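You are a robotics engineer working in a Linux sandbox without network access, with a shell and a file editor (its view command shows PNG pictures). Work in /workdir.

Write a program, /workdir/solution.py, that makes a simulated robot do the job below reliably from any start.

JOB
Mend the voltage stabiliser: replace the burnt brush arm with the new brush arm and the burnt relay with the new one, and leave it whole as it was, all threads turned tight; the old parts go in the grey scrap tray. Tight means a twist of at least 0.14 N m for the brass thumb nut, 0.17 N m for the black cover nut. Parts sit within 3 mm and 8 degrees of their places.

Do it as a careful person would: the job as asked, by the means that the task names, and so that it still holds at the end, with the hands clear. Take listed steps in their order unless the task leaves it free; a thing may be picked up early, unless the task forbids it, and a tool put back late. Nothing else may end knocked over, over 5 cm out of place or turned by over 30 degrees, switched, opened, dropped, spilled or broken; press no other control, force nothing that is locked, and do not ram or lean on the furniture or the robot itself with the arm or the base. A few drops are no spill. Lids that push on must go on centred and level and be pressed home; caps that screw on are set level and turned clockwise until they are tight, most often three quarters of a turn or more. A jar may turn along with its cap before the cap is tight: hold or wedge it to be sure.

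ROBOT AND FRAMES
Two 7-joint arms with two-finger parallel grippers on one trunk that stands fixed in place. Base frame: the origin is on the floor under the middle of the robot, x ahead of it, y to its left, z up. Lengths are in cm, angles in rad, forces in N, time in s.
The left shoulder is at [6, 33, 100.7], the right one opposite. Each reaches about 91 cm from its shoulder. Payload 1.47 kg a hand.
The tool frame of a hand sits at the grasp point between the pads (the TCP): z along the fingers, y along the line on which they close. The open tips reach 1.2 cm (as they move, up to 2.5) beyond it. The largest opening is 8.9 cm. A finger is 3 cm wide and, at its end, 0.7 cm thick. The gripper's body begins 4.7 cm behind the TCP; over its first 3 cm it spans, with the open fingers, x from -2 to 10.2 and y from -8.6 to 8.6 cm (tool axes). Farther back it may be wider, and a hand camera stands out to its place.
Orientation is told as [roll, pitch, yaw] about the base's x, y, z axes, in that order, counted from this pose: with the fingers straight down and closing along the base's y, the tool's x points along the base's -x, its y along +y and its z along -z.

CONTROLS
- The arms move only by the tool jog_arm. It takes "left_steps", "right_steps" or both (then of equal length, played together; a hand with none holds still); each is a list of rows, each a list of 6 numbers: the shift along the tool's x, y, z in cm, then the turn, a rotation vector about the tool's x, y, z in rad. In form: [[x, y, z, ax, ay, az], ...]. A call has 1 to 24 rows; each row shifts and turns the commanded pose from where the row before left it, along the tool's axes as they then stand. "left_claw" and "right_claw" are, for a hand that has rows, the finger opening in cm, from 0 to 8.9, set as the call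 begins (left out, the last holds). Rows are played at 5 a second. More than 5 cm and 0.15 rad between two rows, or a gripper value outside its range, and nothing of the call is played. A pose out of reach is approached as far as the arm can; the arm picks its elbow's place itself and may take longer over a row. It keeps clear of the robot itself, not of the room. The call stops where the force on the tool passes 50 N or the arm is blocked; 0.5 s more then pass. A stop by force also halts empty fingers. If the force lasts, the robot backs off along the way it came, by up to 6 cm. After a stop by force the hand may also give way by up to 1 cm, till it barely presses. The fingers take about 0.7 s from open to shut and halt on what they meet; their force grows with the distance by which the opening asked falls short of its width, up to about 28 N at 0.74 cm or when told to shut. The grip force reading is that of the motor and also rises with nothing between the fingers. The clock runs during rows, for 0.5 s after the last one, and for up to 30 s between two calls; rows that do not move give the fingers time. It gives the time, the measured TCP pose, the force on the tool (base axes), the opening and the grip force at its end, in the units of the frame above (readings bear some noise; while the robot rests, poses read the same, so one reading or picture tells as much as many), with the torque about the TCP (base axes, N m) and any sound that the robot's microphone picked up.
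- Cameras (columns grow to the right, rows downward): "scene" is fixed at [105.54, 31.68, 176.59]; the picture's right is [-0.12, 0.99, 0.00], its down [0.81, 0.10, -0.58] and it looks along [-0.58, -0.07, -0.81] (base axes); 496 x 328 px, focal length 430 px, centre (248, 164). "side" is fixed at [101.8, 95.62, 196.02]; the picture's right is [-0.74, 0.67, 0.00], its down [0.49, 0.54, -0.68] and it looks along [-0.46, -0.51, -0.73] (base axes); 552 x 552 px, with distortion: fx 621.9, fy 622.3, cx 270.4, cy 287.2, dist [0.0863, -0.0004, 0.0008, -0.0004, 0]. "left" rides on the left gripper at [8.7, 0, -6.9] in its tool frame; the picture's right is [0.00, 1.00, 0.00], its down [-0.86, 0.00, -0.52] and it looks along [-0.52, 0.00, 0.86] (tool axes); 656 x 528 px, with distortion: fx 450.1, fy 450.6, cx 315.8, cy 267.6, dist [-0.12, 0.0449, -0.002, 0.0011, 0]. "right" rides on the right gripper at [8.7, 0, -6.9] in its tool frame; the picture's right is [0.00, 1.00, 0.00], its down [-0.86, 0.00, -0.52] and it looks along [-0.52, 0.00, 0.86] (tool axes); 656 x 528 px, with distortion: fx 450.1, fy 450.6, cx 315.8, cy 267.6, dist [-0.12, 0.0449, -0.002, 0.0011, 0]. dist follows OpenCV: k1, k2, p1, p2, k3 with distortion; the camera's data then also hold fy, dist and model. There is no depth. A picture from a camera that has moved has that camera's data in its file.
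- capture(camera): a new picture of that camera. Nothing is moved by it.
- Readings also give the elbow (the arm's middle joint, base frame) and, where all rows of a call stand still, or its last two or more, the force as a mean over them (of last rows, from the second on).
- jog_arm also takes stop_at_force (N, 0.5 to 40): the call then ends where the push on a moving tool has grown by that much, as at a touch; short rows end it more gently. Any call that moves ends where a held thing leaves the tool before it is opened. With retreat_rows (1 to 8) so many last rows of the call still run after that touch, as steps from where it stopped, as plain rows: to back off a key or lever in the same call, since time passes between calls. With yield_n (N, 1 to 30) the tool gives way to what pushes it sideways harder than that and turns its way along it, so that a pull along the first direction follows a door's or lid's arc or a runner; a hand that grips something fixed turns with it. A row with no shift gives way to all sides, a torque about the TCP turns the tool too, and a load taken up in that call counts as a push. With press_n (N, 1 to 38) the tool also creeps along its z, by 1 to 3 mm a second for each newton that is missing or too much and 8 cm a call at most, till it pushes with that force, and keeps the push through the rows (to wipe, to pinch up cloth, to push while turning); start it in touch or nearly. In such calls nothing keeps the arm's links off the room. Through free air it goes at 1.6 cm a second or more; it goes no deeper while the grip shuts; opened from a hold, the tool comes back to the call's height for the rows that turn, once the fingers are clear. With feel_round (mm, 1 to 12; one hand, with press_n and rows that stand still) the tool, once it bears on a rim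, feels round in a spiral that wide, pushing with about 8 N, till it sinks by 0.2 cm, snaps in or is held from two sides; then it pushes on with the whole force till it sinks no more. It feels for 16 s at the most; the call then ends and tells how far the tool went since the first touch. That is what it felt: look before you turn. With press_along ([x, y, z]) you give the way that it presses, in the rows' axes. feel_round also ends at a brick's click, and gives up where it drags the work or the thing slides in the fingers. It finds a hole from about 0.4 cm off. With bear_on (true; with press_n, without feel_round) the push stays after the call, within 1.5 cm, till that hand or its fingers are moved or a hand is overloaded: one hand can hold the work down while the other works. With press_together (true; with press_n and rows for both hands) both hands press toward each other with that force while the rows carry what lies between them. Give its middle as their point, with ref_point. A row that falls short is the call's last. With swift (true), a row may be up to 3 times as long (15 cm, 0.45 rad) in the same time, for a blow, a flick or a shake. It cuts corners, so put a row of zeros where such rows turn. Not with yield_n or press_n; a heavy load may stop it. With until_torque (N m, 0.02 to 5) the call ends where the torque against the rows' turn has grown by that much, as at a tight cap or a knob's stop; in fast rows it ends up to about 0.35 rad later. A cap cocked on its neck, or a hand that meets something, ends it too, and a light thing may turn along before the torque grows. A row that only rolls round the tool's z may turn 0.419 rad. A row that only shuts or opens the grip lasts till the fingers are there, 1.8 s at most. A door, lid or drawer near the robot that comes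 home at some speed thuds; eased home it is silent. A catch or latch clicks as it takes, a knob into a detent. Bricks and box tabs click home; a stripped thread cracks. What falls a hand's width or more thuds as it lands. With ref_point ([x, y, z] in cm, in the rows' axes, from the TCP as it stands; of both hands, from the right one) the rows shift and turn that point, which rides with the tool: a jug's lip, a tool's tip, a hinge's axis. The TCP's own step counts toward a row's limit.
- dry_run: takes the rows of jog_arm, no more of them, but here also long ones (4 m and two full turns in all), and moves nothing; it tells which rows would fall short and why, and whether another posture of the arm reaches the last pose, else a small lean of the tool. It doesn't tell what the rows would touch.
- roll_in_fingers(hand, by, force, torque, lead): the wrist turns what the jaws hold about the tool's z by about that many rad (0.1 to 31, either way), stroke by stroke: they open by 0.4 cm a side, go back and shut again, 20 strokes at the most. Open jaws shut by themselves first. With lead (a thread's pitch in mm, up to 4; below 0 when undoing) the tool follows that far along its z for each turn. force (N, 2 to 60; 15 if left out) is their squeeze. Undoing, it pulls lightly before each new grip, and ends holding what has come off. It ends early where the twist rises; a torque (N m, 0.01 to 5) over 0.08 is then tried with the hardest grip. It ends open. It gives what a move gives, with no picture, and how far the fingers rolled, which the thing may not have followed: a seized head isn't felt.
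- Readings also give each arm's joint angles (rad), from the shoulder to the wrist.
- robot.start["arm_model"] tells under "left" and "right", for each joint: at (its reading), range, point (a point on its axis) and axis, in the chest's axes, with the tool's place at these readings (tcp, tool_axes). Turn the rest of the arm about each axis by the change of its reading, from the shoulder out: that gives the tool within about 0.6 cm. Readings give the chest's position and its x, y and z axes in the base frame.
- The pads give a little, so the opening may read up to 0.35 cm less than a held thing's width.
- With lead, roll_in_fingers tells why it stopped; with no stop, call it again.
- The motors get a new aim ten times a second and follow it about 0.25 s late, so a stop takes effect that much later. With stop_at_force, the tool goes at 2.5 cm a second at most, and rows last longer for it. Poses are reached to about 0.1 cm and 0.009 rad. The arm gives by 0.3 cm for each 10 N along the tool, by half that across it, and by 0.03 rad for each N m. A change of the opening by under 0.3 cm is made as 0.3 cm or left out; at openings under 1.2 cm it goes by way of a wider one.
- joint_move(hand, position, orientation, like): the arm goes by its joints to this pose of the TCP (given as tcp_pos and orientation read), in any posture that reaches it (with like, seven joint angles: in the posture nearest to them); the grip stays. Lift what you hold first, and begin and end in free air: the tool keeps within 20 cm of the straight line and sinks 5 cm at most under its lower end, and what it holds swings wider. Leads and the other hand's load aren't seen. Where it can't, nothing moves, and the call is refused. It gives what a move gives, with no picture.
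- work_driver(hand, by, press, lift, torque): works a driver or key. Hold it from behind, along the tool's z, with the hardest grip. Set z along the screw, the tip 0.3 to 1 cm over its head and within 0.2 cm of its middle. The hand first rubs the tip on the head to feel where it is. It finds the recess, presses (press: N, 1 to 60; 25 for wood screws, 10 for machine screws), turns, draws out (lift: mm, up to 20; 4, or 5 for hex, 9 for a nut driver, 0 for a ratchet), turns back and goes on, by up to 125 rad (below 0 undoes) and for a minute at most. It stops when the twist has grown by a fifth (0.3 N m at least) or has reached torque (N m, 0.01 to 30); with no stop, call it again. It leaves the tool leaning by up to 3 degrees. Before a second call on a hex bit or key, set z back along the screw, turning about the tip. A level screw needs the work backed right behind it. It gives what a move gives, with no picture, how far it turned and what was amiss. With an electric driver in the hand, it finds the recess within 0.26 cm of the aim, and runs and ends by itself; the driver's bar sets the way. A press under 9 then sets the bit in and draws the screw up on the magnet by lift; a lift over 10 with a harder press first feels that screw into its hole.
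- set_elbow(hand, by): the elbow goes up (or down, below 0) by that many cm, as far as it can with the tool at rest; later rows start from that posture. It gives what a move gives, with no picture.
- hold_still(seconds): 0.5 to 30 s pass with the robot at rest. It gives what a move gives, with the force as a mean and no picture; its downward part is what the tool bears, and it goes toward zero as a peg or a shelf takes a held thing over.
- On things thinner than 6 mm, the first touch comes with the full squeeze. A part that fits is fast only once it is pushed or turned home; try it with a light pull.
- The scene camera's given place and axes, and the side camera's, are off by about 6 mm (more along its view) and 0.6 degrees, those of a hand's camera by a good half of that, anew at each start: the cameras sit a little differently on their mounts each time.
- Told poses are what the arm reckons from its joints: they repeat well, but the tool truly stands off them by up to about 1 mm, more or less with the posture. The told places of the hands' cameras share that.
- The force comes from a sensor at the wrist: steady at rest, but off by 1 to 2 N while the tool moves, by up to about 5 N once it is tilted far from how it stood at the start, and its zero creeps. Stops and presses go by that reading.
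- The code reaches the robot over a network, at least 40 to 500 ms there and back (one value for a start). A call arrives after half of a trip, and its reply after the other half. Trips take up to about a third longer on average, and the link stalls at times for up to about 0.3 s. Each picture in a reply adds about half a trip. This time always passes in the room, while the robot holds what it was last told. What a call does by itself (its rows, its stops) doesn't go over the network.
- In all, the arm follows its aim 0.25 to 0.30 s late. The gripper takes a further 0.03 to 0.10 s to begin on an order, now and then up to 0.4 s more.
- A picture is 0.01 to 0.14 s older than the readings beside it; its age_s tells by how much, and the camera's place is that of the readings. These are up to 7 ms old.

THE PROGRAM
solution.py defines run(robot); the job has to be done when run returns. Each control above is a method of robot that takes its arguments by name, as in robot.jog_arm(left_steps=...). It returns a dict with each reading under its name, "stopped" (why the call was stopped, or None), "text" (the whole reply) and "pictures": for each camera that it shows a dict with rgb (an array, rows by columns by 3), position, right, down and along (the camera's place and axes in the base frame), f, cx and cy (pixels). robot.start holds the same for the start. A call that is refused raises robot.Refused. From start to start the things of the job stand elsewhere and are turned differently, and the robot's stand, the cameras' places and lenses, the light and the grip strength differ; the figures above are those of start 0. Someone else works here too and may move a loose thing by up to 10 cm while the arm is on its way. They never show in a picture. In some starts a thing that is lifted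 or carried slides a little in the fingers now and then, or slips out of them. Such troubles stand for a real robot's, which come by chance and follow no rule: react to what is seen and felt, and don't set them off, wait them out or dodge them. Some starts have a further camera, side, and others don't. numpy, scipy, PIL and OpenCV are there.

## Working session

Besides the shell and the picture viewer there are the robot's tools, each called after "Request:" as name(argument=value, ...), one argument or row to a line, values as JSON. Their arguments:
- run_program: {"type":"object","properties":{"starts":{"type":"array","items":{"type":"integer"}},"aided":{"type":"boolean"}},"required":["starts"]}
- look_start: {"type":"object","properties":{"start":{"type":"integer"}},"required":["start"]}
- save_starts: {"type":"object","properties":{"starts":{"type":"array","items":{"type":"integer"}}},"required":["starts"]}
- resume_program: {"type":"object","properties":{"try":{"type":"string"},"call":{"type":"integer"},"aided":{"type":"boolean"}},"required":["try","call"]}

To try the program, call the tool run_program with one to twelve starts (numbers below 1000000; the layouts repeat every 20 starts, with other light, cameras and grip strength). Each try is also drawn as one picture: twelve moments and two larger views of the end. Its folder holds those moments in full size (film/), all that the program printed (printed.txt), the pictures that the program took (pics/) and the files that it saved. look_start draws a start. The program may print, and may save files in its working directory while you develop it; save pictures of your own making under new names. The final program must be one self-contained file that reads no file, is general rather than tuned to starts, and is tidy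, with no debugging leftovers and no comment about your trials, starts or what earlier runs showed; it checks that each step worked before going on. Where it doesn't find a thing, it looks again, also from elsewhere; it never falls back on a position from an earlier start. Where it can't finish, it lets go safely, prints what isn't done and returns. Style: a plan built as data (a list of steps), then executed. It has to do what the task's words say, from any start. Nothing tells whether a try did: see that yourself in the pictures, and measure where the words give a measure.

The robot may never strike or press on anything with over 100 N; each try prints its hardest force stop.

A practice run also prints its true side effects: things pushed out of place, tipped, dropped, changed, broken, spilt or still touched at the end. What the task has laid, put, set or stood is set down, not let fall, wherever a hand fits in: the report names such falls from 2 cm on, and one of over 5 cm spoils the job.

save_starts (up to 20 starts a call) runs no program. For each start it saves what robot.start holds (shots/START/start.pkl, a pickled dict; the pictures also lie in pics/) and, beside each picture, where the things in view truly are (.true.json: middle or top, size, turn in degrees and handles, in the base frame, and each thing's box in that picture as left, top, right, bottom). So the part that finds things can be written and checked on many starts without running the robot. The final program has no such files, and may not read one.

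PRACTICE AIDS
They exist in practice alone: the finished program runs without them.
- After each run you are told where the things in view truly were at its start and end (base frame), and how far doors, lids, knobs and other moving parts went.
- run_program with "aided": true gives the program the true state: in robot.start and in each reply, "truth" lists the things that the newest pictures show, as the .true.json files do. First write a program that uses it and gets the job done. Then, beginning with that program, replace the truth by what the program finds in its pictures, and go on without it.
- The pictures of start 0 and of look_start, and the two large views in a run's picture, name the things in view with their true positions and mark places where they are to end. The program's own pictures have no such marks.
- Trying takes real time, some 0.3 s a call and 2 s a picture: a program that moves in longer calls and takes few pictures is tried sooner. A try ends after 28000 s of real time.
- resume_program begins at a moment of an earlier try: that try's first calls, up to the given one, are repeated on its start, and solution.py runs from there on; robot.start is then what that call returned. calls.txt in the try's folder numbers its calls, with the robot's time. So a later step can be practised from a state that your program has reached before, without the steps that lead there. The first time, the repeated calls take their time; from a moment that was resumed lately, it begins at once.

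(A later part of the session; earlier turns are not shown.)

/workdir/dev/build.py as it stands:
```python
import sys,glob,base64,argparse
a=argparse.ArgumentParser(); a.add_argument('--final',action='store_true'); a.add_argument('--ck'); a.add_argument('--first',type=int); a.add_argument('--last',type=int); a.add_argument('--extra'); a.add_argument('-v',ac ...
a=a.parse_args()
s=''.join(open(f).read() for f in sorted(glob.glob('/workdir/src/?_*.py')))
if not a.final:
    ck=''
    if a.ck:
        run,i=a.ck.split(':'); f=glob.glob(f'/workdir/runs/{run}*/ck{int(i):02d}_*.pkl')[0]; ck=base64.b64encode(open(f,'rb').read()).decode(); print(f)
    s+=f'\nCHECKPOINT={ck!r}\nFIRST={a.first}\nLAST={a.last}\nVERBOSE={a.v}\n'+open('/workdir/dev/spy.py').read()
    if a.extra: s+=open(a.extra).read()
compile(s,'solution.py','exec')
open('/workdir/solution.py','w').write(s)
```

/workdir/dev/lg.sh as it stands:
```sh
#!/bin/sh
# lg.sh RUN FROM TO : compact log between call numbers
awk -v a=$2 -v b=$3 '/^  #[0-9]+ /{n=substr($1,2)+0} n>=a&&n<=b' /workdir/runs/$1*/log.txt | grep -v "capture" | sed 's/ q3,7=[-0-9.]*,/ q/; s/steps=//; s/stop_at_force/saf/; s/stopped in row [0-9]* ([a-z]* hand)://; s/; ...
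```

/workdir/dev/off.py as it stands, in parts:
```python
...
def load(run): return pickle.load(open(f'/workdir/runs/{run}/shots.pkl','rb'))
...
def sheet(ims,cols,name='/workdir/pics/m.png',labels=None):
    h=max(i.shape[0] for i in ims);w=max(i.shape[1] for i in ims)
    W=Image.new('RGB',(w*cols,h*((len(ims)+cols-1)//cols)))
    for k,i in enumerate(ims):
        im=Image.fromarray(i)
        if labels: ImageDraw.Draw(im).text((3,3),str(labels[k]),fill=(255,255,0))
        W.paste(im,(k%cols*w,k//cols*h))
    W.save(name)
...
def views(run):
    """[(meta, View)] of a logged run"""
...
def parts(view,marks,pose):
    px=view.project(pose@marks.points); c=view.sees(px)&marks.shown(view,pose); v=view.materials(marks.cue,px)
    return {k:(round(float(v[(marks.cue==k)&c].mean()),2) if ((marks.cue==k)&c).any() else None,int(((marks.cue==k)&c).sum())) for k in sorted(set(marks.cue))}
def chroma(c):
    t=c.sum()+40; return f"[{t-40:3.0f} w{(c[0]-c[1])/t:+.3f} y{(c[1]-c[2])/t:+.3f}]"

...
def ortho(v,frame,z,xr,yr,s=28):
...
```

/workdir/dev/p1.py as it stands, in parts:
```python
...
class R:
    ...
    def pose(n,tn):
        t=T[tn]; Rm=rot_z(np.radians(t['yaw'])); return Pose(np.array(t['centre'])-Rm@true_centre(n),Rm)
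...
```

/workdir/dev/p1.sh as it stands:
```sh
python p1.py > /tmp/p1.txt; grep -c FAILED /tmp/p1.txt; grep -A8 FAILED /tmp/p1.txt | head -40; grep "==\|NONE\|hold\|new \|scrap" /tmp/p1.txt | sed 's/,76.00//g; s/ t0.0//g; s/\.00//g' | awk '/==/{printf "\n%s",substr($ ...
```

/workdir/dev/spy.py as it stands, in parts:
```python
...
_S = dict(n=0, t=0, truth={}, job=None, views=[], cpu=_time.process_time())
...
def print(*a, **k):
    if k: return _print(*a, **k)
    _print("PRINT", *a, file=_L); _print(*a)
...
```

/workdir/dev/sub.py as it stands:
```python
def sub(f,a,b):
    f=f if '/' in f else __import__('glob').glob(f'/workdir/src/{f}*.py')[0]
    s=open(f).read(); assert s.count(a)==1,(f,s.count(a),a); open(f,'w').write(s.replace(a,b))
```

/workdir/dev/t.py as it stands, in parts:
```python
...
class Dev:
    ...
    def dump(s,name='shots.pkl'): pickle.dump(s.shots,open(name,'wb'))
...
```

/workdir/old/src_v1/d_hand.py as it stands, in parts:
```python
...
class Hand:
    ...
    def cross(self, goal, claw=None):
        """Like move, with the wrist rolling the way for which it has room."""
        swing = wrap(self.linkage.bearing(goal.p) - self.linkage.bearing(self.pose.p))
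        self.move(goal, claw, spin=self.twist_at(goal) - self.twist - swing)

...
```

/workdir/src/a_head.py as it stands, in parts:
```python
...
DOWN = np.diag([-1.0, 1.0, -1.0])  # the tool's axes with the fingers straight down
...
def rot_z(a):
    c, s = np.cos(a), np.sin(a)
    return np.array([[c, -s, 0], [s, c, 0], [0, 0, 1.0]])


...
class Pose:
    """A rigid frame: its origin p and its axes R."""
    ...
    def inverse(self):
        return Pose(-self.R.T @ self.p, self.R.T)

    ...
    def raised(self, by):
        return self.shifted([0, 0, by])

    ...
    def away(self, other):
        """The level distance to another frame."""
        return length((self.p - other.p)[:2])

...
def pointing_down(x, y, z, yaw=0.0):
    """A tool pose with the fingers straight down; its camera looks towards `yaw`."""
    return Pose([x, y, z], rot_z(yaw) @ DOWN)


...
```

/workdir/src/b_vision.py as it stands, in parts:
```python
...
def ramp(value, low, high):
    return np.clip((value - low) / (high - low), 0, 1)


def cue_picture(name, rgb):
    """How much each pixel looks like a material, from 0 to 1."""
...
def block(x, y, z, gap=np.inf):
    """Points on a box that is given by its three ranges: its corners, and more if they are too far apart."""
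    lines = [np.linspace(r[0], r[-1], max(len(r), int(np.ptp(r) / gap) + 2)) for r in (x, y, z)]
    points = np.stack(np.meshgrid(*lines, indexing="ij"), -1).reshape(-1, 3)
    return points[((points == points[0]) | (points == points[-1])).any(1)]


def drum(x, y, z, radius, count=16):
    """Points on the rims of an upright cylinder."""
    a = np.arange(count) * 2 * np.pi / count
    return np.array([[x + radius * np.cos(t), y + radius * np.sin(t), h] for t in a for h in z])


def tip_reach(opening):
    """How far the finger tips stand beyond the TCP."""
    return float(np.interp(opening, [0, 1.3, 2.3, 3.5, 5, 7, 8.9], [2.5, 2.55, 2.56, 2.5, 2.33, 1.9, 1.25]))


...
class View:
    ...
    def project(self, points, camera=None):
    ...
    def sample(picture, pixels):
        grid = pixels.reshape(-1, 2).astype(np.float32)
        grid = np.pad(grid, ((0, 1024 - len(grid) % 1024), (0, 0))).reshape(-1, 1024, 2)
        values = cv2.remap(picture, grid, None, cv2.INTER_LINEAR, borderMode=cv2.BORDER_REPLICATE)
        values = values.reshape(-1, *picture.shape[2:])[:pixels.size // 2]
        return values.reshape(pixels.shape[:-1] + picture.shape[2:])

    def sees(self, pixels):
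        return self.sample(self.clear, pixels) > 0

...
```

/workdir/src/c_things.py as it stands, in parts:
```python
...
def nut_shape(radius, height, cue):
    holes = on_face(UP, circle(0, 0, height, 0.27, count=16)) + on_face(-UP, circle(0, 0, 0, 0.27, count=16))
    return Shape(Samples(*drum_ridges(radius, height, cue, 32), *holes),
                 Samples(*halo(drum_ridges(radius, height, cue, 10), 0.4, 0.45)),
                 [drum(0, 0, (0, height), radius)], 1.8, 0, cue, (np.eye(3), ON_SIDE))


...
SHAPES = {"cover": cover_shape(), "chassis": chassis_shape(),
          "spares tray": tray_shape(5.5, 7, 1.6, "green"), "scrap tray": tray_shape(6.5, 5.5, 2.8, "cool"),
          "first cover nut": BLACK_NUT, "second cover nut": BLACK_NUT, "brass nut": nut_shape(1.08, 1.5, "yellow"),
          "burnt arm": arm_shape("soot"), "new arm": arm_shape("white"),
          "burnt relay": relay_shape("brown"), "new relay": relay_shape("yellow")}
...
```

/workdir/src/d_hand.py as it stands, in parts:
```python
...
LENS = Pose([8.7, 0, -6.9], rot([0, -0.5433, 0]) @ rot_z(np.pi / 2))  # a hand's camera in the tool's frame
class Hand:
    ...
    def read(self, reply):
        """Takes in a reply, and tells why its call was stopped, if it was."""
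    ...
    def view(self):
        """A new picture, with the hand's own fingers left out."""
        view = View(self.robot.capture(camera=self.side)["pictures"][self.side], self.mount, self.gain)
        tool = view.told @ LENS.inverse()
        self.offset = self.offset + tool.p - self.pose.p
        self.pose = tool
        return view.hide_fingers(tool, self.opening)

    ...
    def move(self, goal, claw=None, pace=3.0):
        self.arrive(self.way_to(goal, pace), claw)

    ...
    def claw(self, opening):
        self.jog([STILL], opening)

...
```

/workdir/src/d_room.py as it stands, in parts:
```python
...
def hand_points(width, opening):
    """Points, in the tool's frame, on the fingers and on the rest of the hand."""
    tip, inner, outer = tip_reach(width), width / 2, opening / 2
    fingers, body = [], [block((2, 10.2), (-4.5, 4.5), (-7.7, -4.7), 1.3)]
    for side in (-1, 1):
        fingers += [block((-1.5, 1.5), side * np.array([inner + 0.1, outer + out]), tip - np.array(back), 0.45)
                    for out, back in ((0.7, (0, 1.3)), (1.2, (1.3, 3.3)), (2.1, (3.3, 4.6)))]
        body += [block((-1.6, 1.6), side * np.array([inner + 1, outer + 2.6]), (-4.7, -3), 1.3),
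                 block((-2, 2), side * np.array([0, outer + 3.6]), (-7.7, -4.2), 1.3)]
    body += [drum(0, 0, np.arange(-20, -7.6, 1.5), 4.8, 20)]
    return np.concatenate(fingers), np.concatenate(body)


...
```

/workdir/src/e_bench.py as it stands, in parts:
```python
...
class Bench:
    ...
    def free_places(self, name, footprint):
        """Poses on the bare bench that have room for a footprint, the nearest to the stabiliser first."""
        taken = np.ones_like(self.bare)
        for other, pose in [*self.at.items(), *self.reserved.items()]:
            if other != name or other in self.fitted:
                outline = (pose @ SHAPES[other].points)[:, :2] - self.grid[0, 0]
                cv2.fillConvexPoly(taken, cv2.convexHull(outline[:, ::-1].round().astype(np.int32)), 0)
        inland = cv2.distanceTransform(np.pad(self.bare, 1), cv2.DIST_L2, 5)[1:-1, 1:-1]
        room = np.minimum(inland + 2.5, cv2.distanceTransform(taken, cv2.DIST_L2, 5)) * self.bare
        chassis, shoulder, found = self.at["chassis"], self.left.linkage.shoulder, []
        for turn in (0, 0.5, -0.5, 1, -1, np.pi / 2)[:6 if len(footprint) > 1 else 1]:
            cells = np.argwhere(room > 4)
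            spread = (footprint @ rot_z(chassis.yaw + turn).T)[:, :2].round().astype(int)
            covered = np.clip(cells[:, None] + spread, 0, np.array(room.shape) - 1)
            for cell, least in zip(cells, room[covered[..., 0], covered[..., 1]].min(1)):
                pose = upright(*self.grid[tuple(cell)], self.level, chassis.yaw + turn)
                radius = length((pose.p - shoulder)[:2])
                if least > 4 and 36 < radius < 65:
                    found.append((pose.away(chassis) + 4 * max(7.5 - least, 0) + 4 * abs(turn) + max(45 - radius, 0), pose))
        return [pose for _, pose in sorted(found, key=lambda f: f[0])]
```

View /workdir/pics/m.png

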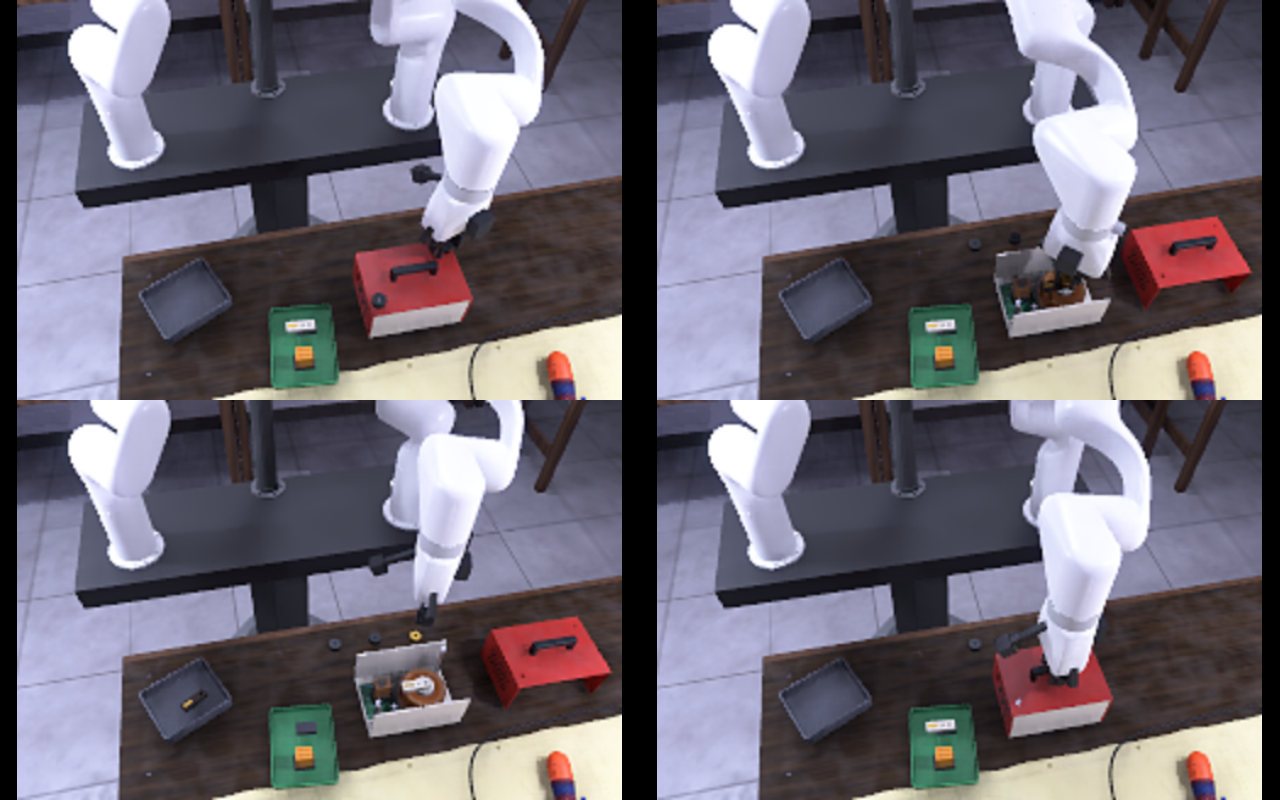

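```bash
cd /workdir; cat > dev/x5.py <<'EOF'


def before(job):
    L, Rr = job.left, job.right
    L.move(L.pose.raised(25), pace=4)
    out = []
    def jm(h, pose):
        o = Rotation.from_matrix(pose.R @ DOWN).as_euler("xyz")
        h.read(job.robot.joint_move(hand=h.side, position=pose.p.tolist(), orientation=o.tolist()))
    P = np.array([48, -2, 102.])
    cam = Pose(P + [0, -7, 30], pointing_down(0, 0, 0, -np.pi / 2).R @ rot_z(np.pi / 2))
    jm(L, cam @ LENS.inverse())
    z = np.array([0, 1., 0])
    for x, widths in (([0, 0, -1.], (8.9, 5, 3.3, 2, 0)), ([1., 0, 0], (3.3,))):
        x = np.array(x)
        jm(Rr, Pose(P, np.c_[x, np.cross(z, x), z]))
        for w in widths:
            Rr.claw(w); v = L.view(); out.append((_S["n"], Rr.pose.p, Rr.pose.R, Rr.opening))
    _pk.dump(out, open("sil.pkl", "wb"))
    raise KeyError("done")
EOF
python dev/build.py --ck 023_start7:9 --extra dev/x5.py
```

```text
/workdir/runs/023_start7/ck09_270.pkl
```

Request:
resume_program(
  try="023_start7",
  call=270,
)

```text
start 7: the program ran to its end; ended at 542 s after 3 calls; force stops 0; side effects: none; picture: runs/025_start7/film.png
truly, at the start (base frame, cm): voltage stabiliser middle [56.5, 15.9, 81.1], turned -91.0 degrees; new brush arm middle [58.5, -3.9, 77.6], turned -96.0 degrees; red steel cover middle [56.5, 15.9, 82.4], turned -91.0 degrees; new relay middle [64.5, -4.5, 78.9], turned -96.0 degrees; black cover nut middle [60.3, 8.8, 85.8], turned -91.0 degrees; black cover nut middle [52.6, 23.0, 85.8], turned -91.0 degrees; scrap top [49.1, -23.1, 76.4], turned -65.0 degrees; green spares tray middle [61.5, -4.1, 76.8], turned -96.0 degrees; grey scrap tray middle [49.1, -23.1, 77.4], turned -65.0 degrees
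truly, at the end (base frame, cm): voltage stabiliser middle [56.5, 15.9, 81.1], turned -91.0 degrees; new brush arm middle [58.5, -3.9, 77.6], turned -96.0 degrees; red steel cover middle [55.9, 41.9, 81.6], turned -91.0 degrees; new relay middle [64.5, -4.5, 78.9], turned -96.0 degrees; brass thumb nut middle [44.0, 21.8, 76.7], turned 111.0 degrees; black cover nut middle [42.9, 13.9, 76.8], turned 124.0 degrees; black cover nut middle [42.8, 5.7, 76.8], turned -58.0 degrees; burnt brush arm middle [56.9, 16.9, 81.8], turned -91.0 degrees; burnt relay middle [55.6, 11.1, 80.6], turned -91.0 degrees; scrap top [49.1, -23.1, 76.4], turned -65.0 degrees; green spares tray middle [61.5, -4.1, 76.8], turned -96.0 degrees; soldering iron cord middle [77.1, 28.5, 76.7]; large screwdriver middle [86.0, 33.5, 77.1], turned -15.0 degrees
FAILED ('extra',) Refused('it found no way there; nothing moved')
calls 272 time 542.2
```

```bash
cd /workdir; dev/lg.sh 025_start7 0 400 | head; python - <<'EOF'
s=open('dev/x5.py').read()
s=s.replace("""    jm(L, cam @ LENS.inverse())
""","""    L.move(cam @ LENS.inverse())
""").replace("P = np.array([48, -2, 102.])","P = np.array([44, 2, 98.])").replace("""        jm(Rr, Pose(P, np.c_[x, np.cross(z, x), z]))
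""","""        goal = Pose(P, np.c_[x, np.cross(z, x), z])
        if x[2]: Rr.move(pointing_down(44, -20, 106, 0)); Rr.move(Pose([44, -15, 104], goal.R))
        Rr.move(goal)
""")
open('dev/x5.py','w').write(s)
EOF
python dev/build.py --ck 023_start7:9 --extra dev/x5.py
```

```text
 #271 t540.7 before>move 8:[0,-0.07,-25.0] > p[44.08,22.05,103.8] F[0.4,0.3,-0.6] Tz0.0 w3.23 q-1.386 
 #271 joint_move REFUSED it found no way there; nothing moved
Traceback (most recent call last):
 File "solution.py", line 1971, in run
 if 'before' in globals(): before(job)
 ~~~~~~^^^^^
 File "solution.py", line 1996, in before
 jm(L, cam @ LENS.inverse())
 ~~^^^^^^^^^^^^^^^^^^^^^^^^^
 File "solution.py", line 1993, in jm
/workdir/runs/023_start7/ck09_270.pkl
```

```bash
cd /workdir; sed -i 's/pointing_down(0, 0, 0, -np.pi \/ 2)/pointing_down(0, 0, 0, np.pi \/ 2)/; s/P + \[0, -7, 30\]/P + [0, -5, 27]/' dev/x5.py; python dev/build.py --ck 023_start7:9 --extra dev/x5.py
```

```text
/workdir/runs/023_start7/ck09_270.pkl
```

Request:
resume_program(
  try="023_start7",
  call=270,
)

```text
start 7: the program ran to its end; ended at 578 s after 21 calls; force stops 0; side effects: none; picture: runs/026_start7/film.png
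truly, at the start (base frame, cm): voltage stabiliser middle [56.5, 15.9, 81.1], turned -91.0 degrees; new brush arm middle [58.5, -3.9, 77.6], turned -96.0 degrees; red steel cover middle [56.5, 15.9, 82.4], turned -91.0 degrees; new relay middle [64.5, -4.5, 78.9], turned -96.0 degrees; black cover nut middle [60.3, 8.8, 85.8], turned -91.0 degrees; black cover nut middle [52.6, 23.0, 85.8], turned -91.0 degrees; scrap top [49.1, -23.1, 76.4], turned -65.0 degrees; green spares tray middle [61.5, -4.1, 76.8], turned -96.0 degrees; grey scrap tray middle [49.1, -23.1, 77.4], turned -65.0 degrees
truly, at the end (base frame, cm): voltage stabiliser middle [56.5, 15.9, 81.1], turned -91.0 degrees; new brush arm middle [58.5, -3.9, 77.6], turned -96.0 degrees; red steel cover middle [55.9, 41.9, 81.6], turned -91.0 degrees; new relay middle [64.5, -4.5, 78.9], turned -96.0 degrees; brass thumb nut middle [44.0, 21.8, 76.7], turned 111.0 degrees; black cover nut middle [42.9, 13.9, 76.8], turned 124.0 degrees; black cover nut middle [42.8, 5.7, 76.8], turned -58.0 degrees; burnt brush arm middle [56.9, 16.9, 81.8], turned -91.0 degrees; burnt relay middle [55.6, 11.1, 80.6], turned -91.0 degrees; scrap top [49.1, -23.1, 76.4], turned -65.0 degrees; green spares tray middle [61.5, -4.1, 76.8], turned -96.0 degrees; grey scrap tray middle [49.1, -23.1, 77.4], turned -65.0 degrees
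FAILED ('extra',) KeyError('done')
calls 291 time 578.1
```

```bash
cd /workdir/dev; cat > g16.py <<'EOF'
from off import *
V={v.m['n']:v for v in views('026_start7')}; S=pickle.load(open('/workdir/runs/026_start7/sil.pkl','rb')); ims=[]
for k,(n,p,R,w) in enumerate(S):
    v=V[n]; v.rgb=(v.rgb/255)**0.55*230
    if k<5: frame=Pose(p,np.c_[R[:,1],R[:,2],R[:,0]]); ims.append(ortho(v,frame,0,(-10,10),(-16,4),22))
    else: frame=Pose(p,np.c_[R[:,0],R[:,2],-R[:,1]]); ims.append(ortho(v,frame,0,(-10,12),(-20,3),19))
sheet(ims,3,labels=[s[3] for s in S])
EOF
python g16.py
```

```text
(no output)
```

View /workdir/pics/m.png

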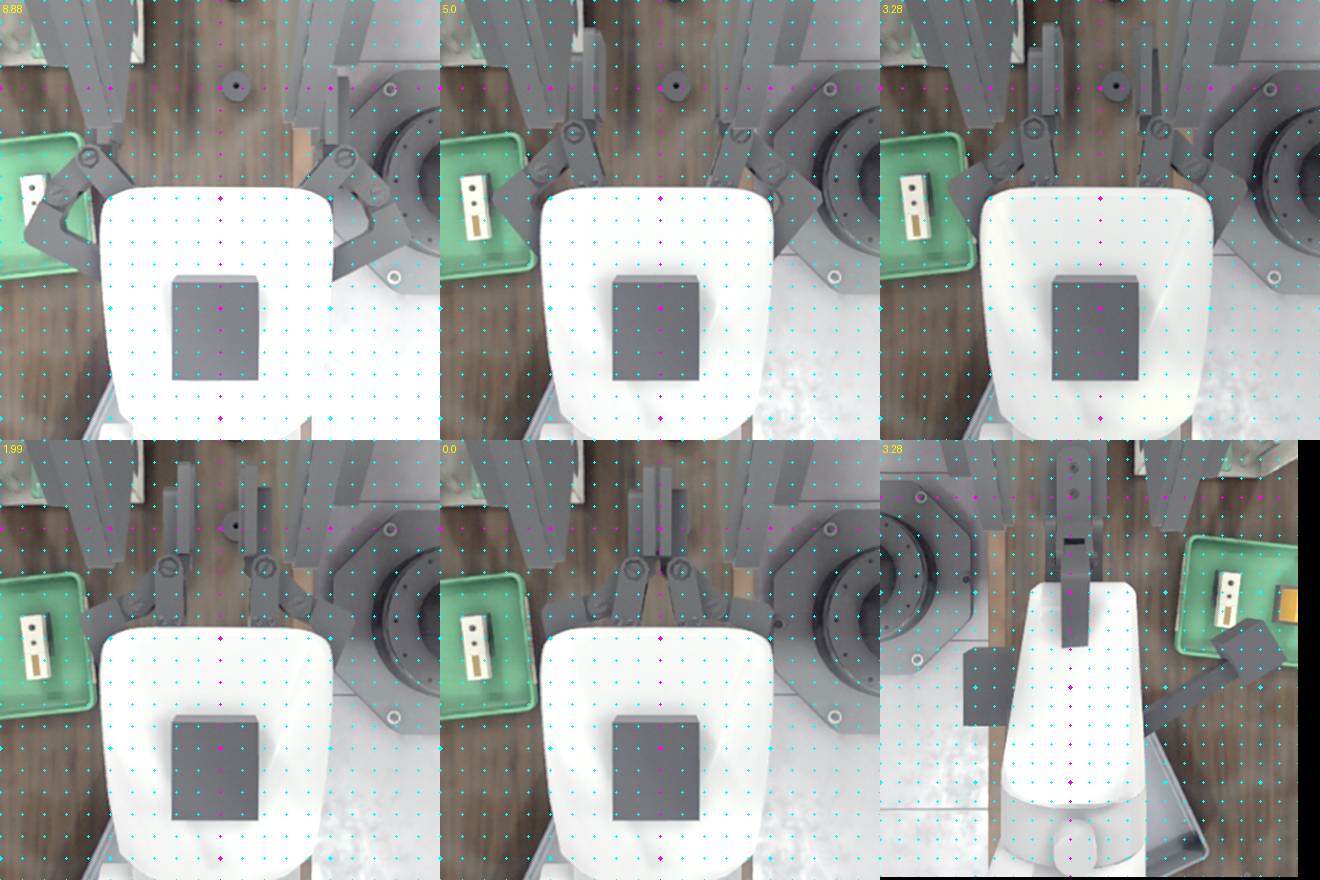

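```bash
cd /workdir/dev; python - <<'EOF'
from sub import sub
s=open('/workdir/src/d_room.py').read()
a=s.index('    tip, inner, outer = tip_reach(width)'); b=s.index('    return np.concatenate(fingers), np.concatenate(body)')
s=s[:a]+'''    tip, inner, outer = tip_reach(width), width / 2, opening / 2
    fingers, body = [], [block((-2.3, 2.3), (-5.1, 5.1), (-8, -4.6), 1.3), drum(0, 0, np.arange(-20, -8, 1.3), 5, 24),
                         block((7, 10.7), (-2.5, 2.5), (-9.5, -6.2), 1.3), block((-5.5, 7), (-1.8, 1.8), (-8,), 1.3)]
    for side in (-1, 1):
        fingers += [block((-1.5, 1.5), side * np.array([inner + 0.1, outer + out]), tip - np.array(back), 0.45)
                    for out, back in ((0.7, (0, 1.1)), (1.2, (1.1, 3.8)), (2.0, (3.8, 5)))]
        body += [block((-1.3, 1.3), side * np.array([inner + 1, outer + 3.5]), (tip - 5,), 1.3),
                 block((-1, 1), side * np.array([3, 5.3 + 0.43 * opening]), (-8, -3.3 - 0.2 * width), 1.3)]
'''+s[b:]
open('/workdir/src/d_room.py','w').write(s)
sub('e_',"room = np.minimum(inland + 2.5, cv2","room = np.minimum(inland + 1.5, cv2")
sub('e_',"pose.away(chassis) + 4 * max(7.5 - least, 0)","pose.away(chassis) + 6 * max(8.5 - least, 0)")
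EOF
sh p1.sh | cut -c1-230 | head -24; python - <<'EOF'
from off import *
V=views('024_start7'); v=[v for v in V if v.m['n']==324][0]; print(v.m['gain'])
p=v.m['at']['brass nut']
for q in ([0.7,0,1.5],[0,0.7,1.5],[-.7,0,1.5]): print(v.sample(v.rgb,v.project(p@np.array([q]))))
print(parts(v,SHAPES['brass nut'].marks,p))
for v in V[:8]:
    px=v.project(np.array([[78,10,76.2],[76,0,76.2],[78,20,76.2]])); print([chroma(c) for c,ok in zip(v.sample(v.rgb,px),v.sees(px)) if ok])
EOF
```

```text
0

== 0 box (60.10,28 y-65.0) cover->(61,57 y-65.0) of 720 fi | tilt12 low0.35 | arm [tilt0 tw0.9 tw1.1 | side-1 ease1.06 tw-0.6 | tilt12 low0.39 | relay [tilt8 tw1.0 tw1.0
== 1 box (62.20,39 y-134.0) cover->(61,67 y-105.4) of 234  | tilt24 low0.35 | arm [tilt0 tw-0.5 tw0.9 | side-1 ease0.46 tw0.8 | tilt12 low0.35 | relay [tilt0 tw-0.4 tw0.8
== 2 box (51.70,10.10 y-20.0) cover->(50,38 y-77.3) of 456 | tilt24 low0.35 | arm [tilt0 tw0.7 tw-0.1 | side-1 ease0.77 tw-1.7 | tilt24 low0.35 | relay [tilt8 tw0.7 tw-0.1
== 3 box (51.30,30.60 y-104.0) cover->(52,58 y-104.0) of 1 | tilt12 low0.35 | arm [tilt0 tw0.6 tw1.8 | side-1 ease0.67 tw0.1 | tilt12 low0.54 | relay [tilt8 tw0.7 tw1.7
== 4 box (68.20,7.50 y-88.0) shift [-4.3  2.1  0. ] cover- | tilt36 low0.35 | arm [tilt16 tw0.6 tw1.2 | side-1 ease0.83 tw-0.5 | tilt36 low0.65 | relay [tilt40 tw2.2 tw2.6
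== 5 box (62.50,21.30 y-94.0) cover->(62,48 y-94.0) of 889 | tilt36 low0.35 | arm [tilt0 tw-0.3 tw-0.1 | side-1 ease1.01 tw-0.2 | tilt36 low1.70 | relay [tilt16 tw-0.3 tw-0.2
== 6 box (51.70,12 y-51.0) cover->(56,36 y-22.4) of 1349 f | tilt24 low0.35 | arm [tilt0 tw1.1 tw0.5 | side-1 ease0.90 tw-1.2 | tilt36 low0.94 | relay [tilt8 tw-0.5 tw-1.2
== 7 box (56.50,15.90 y-91.0) cover->(56,43 y-91.0) of 641 | tilt0 low0.35 | arm [tilt0 tw1.1 tw1.3 | side-1 ease0.76 tw-0.4 | tilt0 low0.35 | relay [tilt8 tw1.1 tw1.2
== 8 box (44.40,3.60 y-51.0) cover->(47,30 y6.3) of 1863 f | tilt12 low0.35 | arm [tilt0 tw0.9 tw0.3 | side-1 ease0.60 tw-1.4 | tilt24 low0.35 | relay [tilt8 tw-0.6 tw-1.4
== 9 box (51.70,24.40 y-90.0) cover->(52,51 y-90.0) of 275 | tilt24 low0.35 | arm [tilt0 tw0.5 tw1.4 | side-1 ease0.91 tw-0.3 | tilt24 low0.35 | relay [tilt8 tw0.6 tw1.3
== 10 box (56.30,23.20 y-112.0) cover->(56,50 y-83.4) of 1 | tilt0 low0.35 | arm [tilt0 tw-0.6 tw0.2 | side-1 ease0.74 tw0.1 | tilt12 low0.35 | relay [tilt0 tw-0.5 tw0.1
== 11 box (41.20,17.30 y-72.0) cover->(46,45 y-43.4) of 61 | tilt0 low0.35 | arm [tilt0 tw0.9 tw0.9 | side-1 ease0.82 tw-0.8 | tilt0 low0.35 | relay [tilt8 tw0.9 tw0.7
== 12 box (46.20,22.10 y-93.0) cover->(46,49 y-93.0) of 35 | tilt0 low0.35 | arm [tilt0 tw1.0 tw1.4 | side-1 ease0.80 tw-0.3 | tilt12 low0.35 | relay [tilt8 tw1.0 tw1.2
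== 13 box (52.90,17.60 y-66.0) cover->(49,45 y-66.0) of 97 | tilt0 low0.35 | arm [tilt0 tw0.9 tw0.9 | side-1 ease0.85 tw-0.8 | tilt0 low0.35 | relay [tilt0 tw-0.6 tw-0.8
== 14 box (55,25 y-78.0) cover->(53,52 y-78.0) of 1442 fir | tilt0 low0.35 | arm [tilt0 tw1.0 tw1.2 | side-1 ease0.96 tw-0.5 | tilt24 low0.52 | relay [tilt0 tw-0.5 tw-0.5
== 15 box (46.10,20.10 y-95.0) cover->(47,46 y-95.0) of 24 | tilt0 low0.35 | arm [tilt0 tw1.1 tw1.4 | side-1 ease0.75 tw-0.3 | tilt0 low0.35 | relay [tilt8 tw1.2 tw1.2
== 16 box (56.50,20 y-113.0) cover->(54,49 y-113.0) of 198 | tilt0 low0.35 | arm [tilt0 tw1.3 tw1.8 | side-1 ease0.85 tw0.1 | tilt0 low0.35 | relay [tilt0 tw-0.3 tw0.1
== 17 box (57.40,12 y-141.0) cover->(56,40 y-112.4) of 188 | tilt24 low0.35 | arm [tilt0 tw-0.6 tw0.5 | side-1 ease1.29 tw0.4 | tilt24 low0.35 | relay [tilt8 tw-0.6 tw0.4
== 18 box (49.90,37.20 y-110.0) cover->(47,66 y-110.0) of  | tilt0 low0.35 | arm [tilt0 tw-1.0 tw0.5 | side-1 ease1.01 tw0.3 | tilt12 low0.35 | relay [tilt0 tw-0.9 tw0.3
== 19 box (61.50,31.20 y-82.0) cover->(61,57 y-82.0) of 51 | tilt12 low0.35 | arm [tilt0 tw0.7 tw1.4 | side-1 ease1.16 tw-0.3 | tilt24 low0.35 | relay [tilt0 tw-0.8 tw-0.3
[1.223 1.223 1.019]
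[[259.841 259.841 234.192]]
[[259.841 259.841 240.831]]
[[259.841 259.841 196.655]]
{'-yellow': (1.0, 16), 'yellow': (0.37, 16)}
['[687 w+0.008 y+0.088]']
[]
[]
[]
[]
[]
[]
[]
```

```bash
cd /workdir/dev; python - <<'EOF'
from sub import sub
sub('b_','''    if name == "brown":''','''    if name == "brass":
        return np.maximum(cue_picture("yellow", rgb), ramp(g / g.max(), 0.93, 0.99) * ramp(yellow, 0.0, 0.03))
    if name == "brown":''')
sub('c_','nut_shape(1.08, 1.5, "yellow")','nut_shape(1.08, 1.5, "brass")')
EOF
python g15.py 010_start0,010_start1,010_start2,010_start3,016_start3,023_start7,023_start13,024_start7 "brass nut"; cd ..; python dev/build.py --ck 023_start7:9
```

```text
('brass nut', False, False) 20 g min/med 0.6 0.8 like 0.26 0.84 bias [0.08 0.09 0.  ] sd [0.07 0.1  0.  ] low: []
('brass nut', False, True) 29 g min/med 0.63 0.77 like 0.34 0.83 bias [0.01 0.02 0.  ] sd [0.08 0.15 0.  ] low: []
('brass nut', True, True) 3 g min/med 0.62 0.66 like 0.28 0.95 bias [-0.1  -0.04  0.  ] sd [0.04 0.01 0.  ] low: []
/workdir/runs/023_start7/ck09_270.pkl
```

Request:
resume_program(
  try="023_start7",
  call=270,
  aided=true,
)

```text
start 7: the program ran to its end; ended at 1089 s after 293 calls; force stops 0; side effects: none; picture: runs/027_start7/film.png
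truly, at the start (base frame, cm): voltage stabiliser middle [56.5, 15.9, 81.1], turned -91.0 degrees; new brush arm middle [58.5, -3.9, 77.6], turned -96.0 degrees; red steel cover middle [56.5, 15.9, 82.4], turned -91.0 degrees; new relay middle [64.5, -4.5, 78.9], turned -96.0 degrees; black cover nut middle [60.3, 8.8, 85.8], turned -91.0 degrees; black cover nut middle [52.6, 23.0, 85.8], turned -91.0 degrees; scrap top [49.1, -23.1, 76.4], turned -65.0 degrees; green spares tray middle [61.5, -4.1, 76.8], turned -96.0 degrees; grey scrap tray middle [49.1, -23.1, 77.4], turned -65.0 degrees
truly, at the end (base frame, cm): voltage stabiliser middle [56.5, 15.9, 81.1], turned -91.0 degrees; new brush arm middle [56.9, 16.9, 81.8], turned -91.0 degrees; red steel cover middle [55.9, 41.9, 81.6], turned -91.0 degrees; new relay middle [56.1, 11.1, 80.9], turned -91.0 degrees; brass thumb nut middle [56.9, 18.5, 83.3], turned -135.0 degrees; black cover nut middle [42.9, 13.9, 76.8], turned 124.0 degrees; black cover nut middle [42.8, 5.7, 76.8], turned -58.0 degrees; burnt brush arm middle [49.5, -21.8, 77.0], turned -52.0 degrees; burnt relay middle [46.6, -22.1, 78.4], turned 128.0 degrees; scrap top [49.1, -23.1, 76.4], turned -65.0 degrees
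truly, parts that move: nipper handle turns from 0 (shut) to 30 (open) degrees: 29.8 at the start, 29.8 to 29.8 on the way, 29.8 at the end
T#472 the new relay is not home
T#489 the new relay is not home
T#506 the new relay is not home
T#523 the new relay is not home
T#541 the new relay is not home
T#558 the new relay is not home
GAVE UP 13 ('plug_in', 'new relay') the new relay is not home
calls 563 time 1089.0
```

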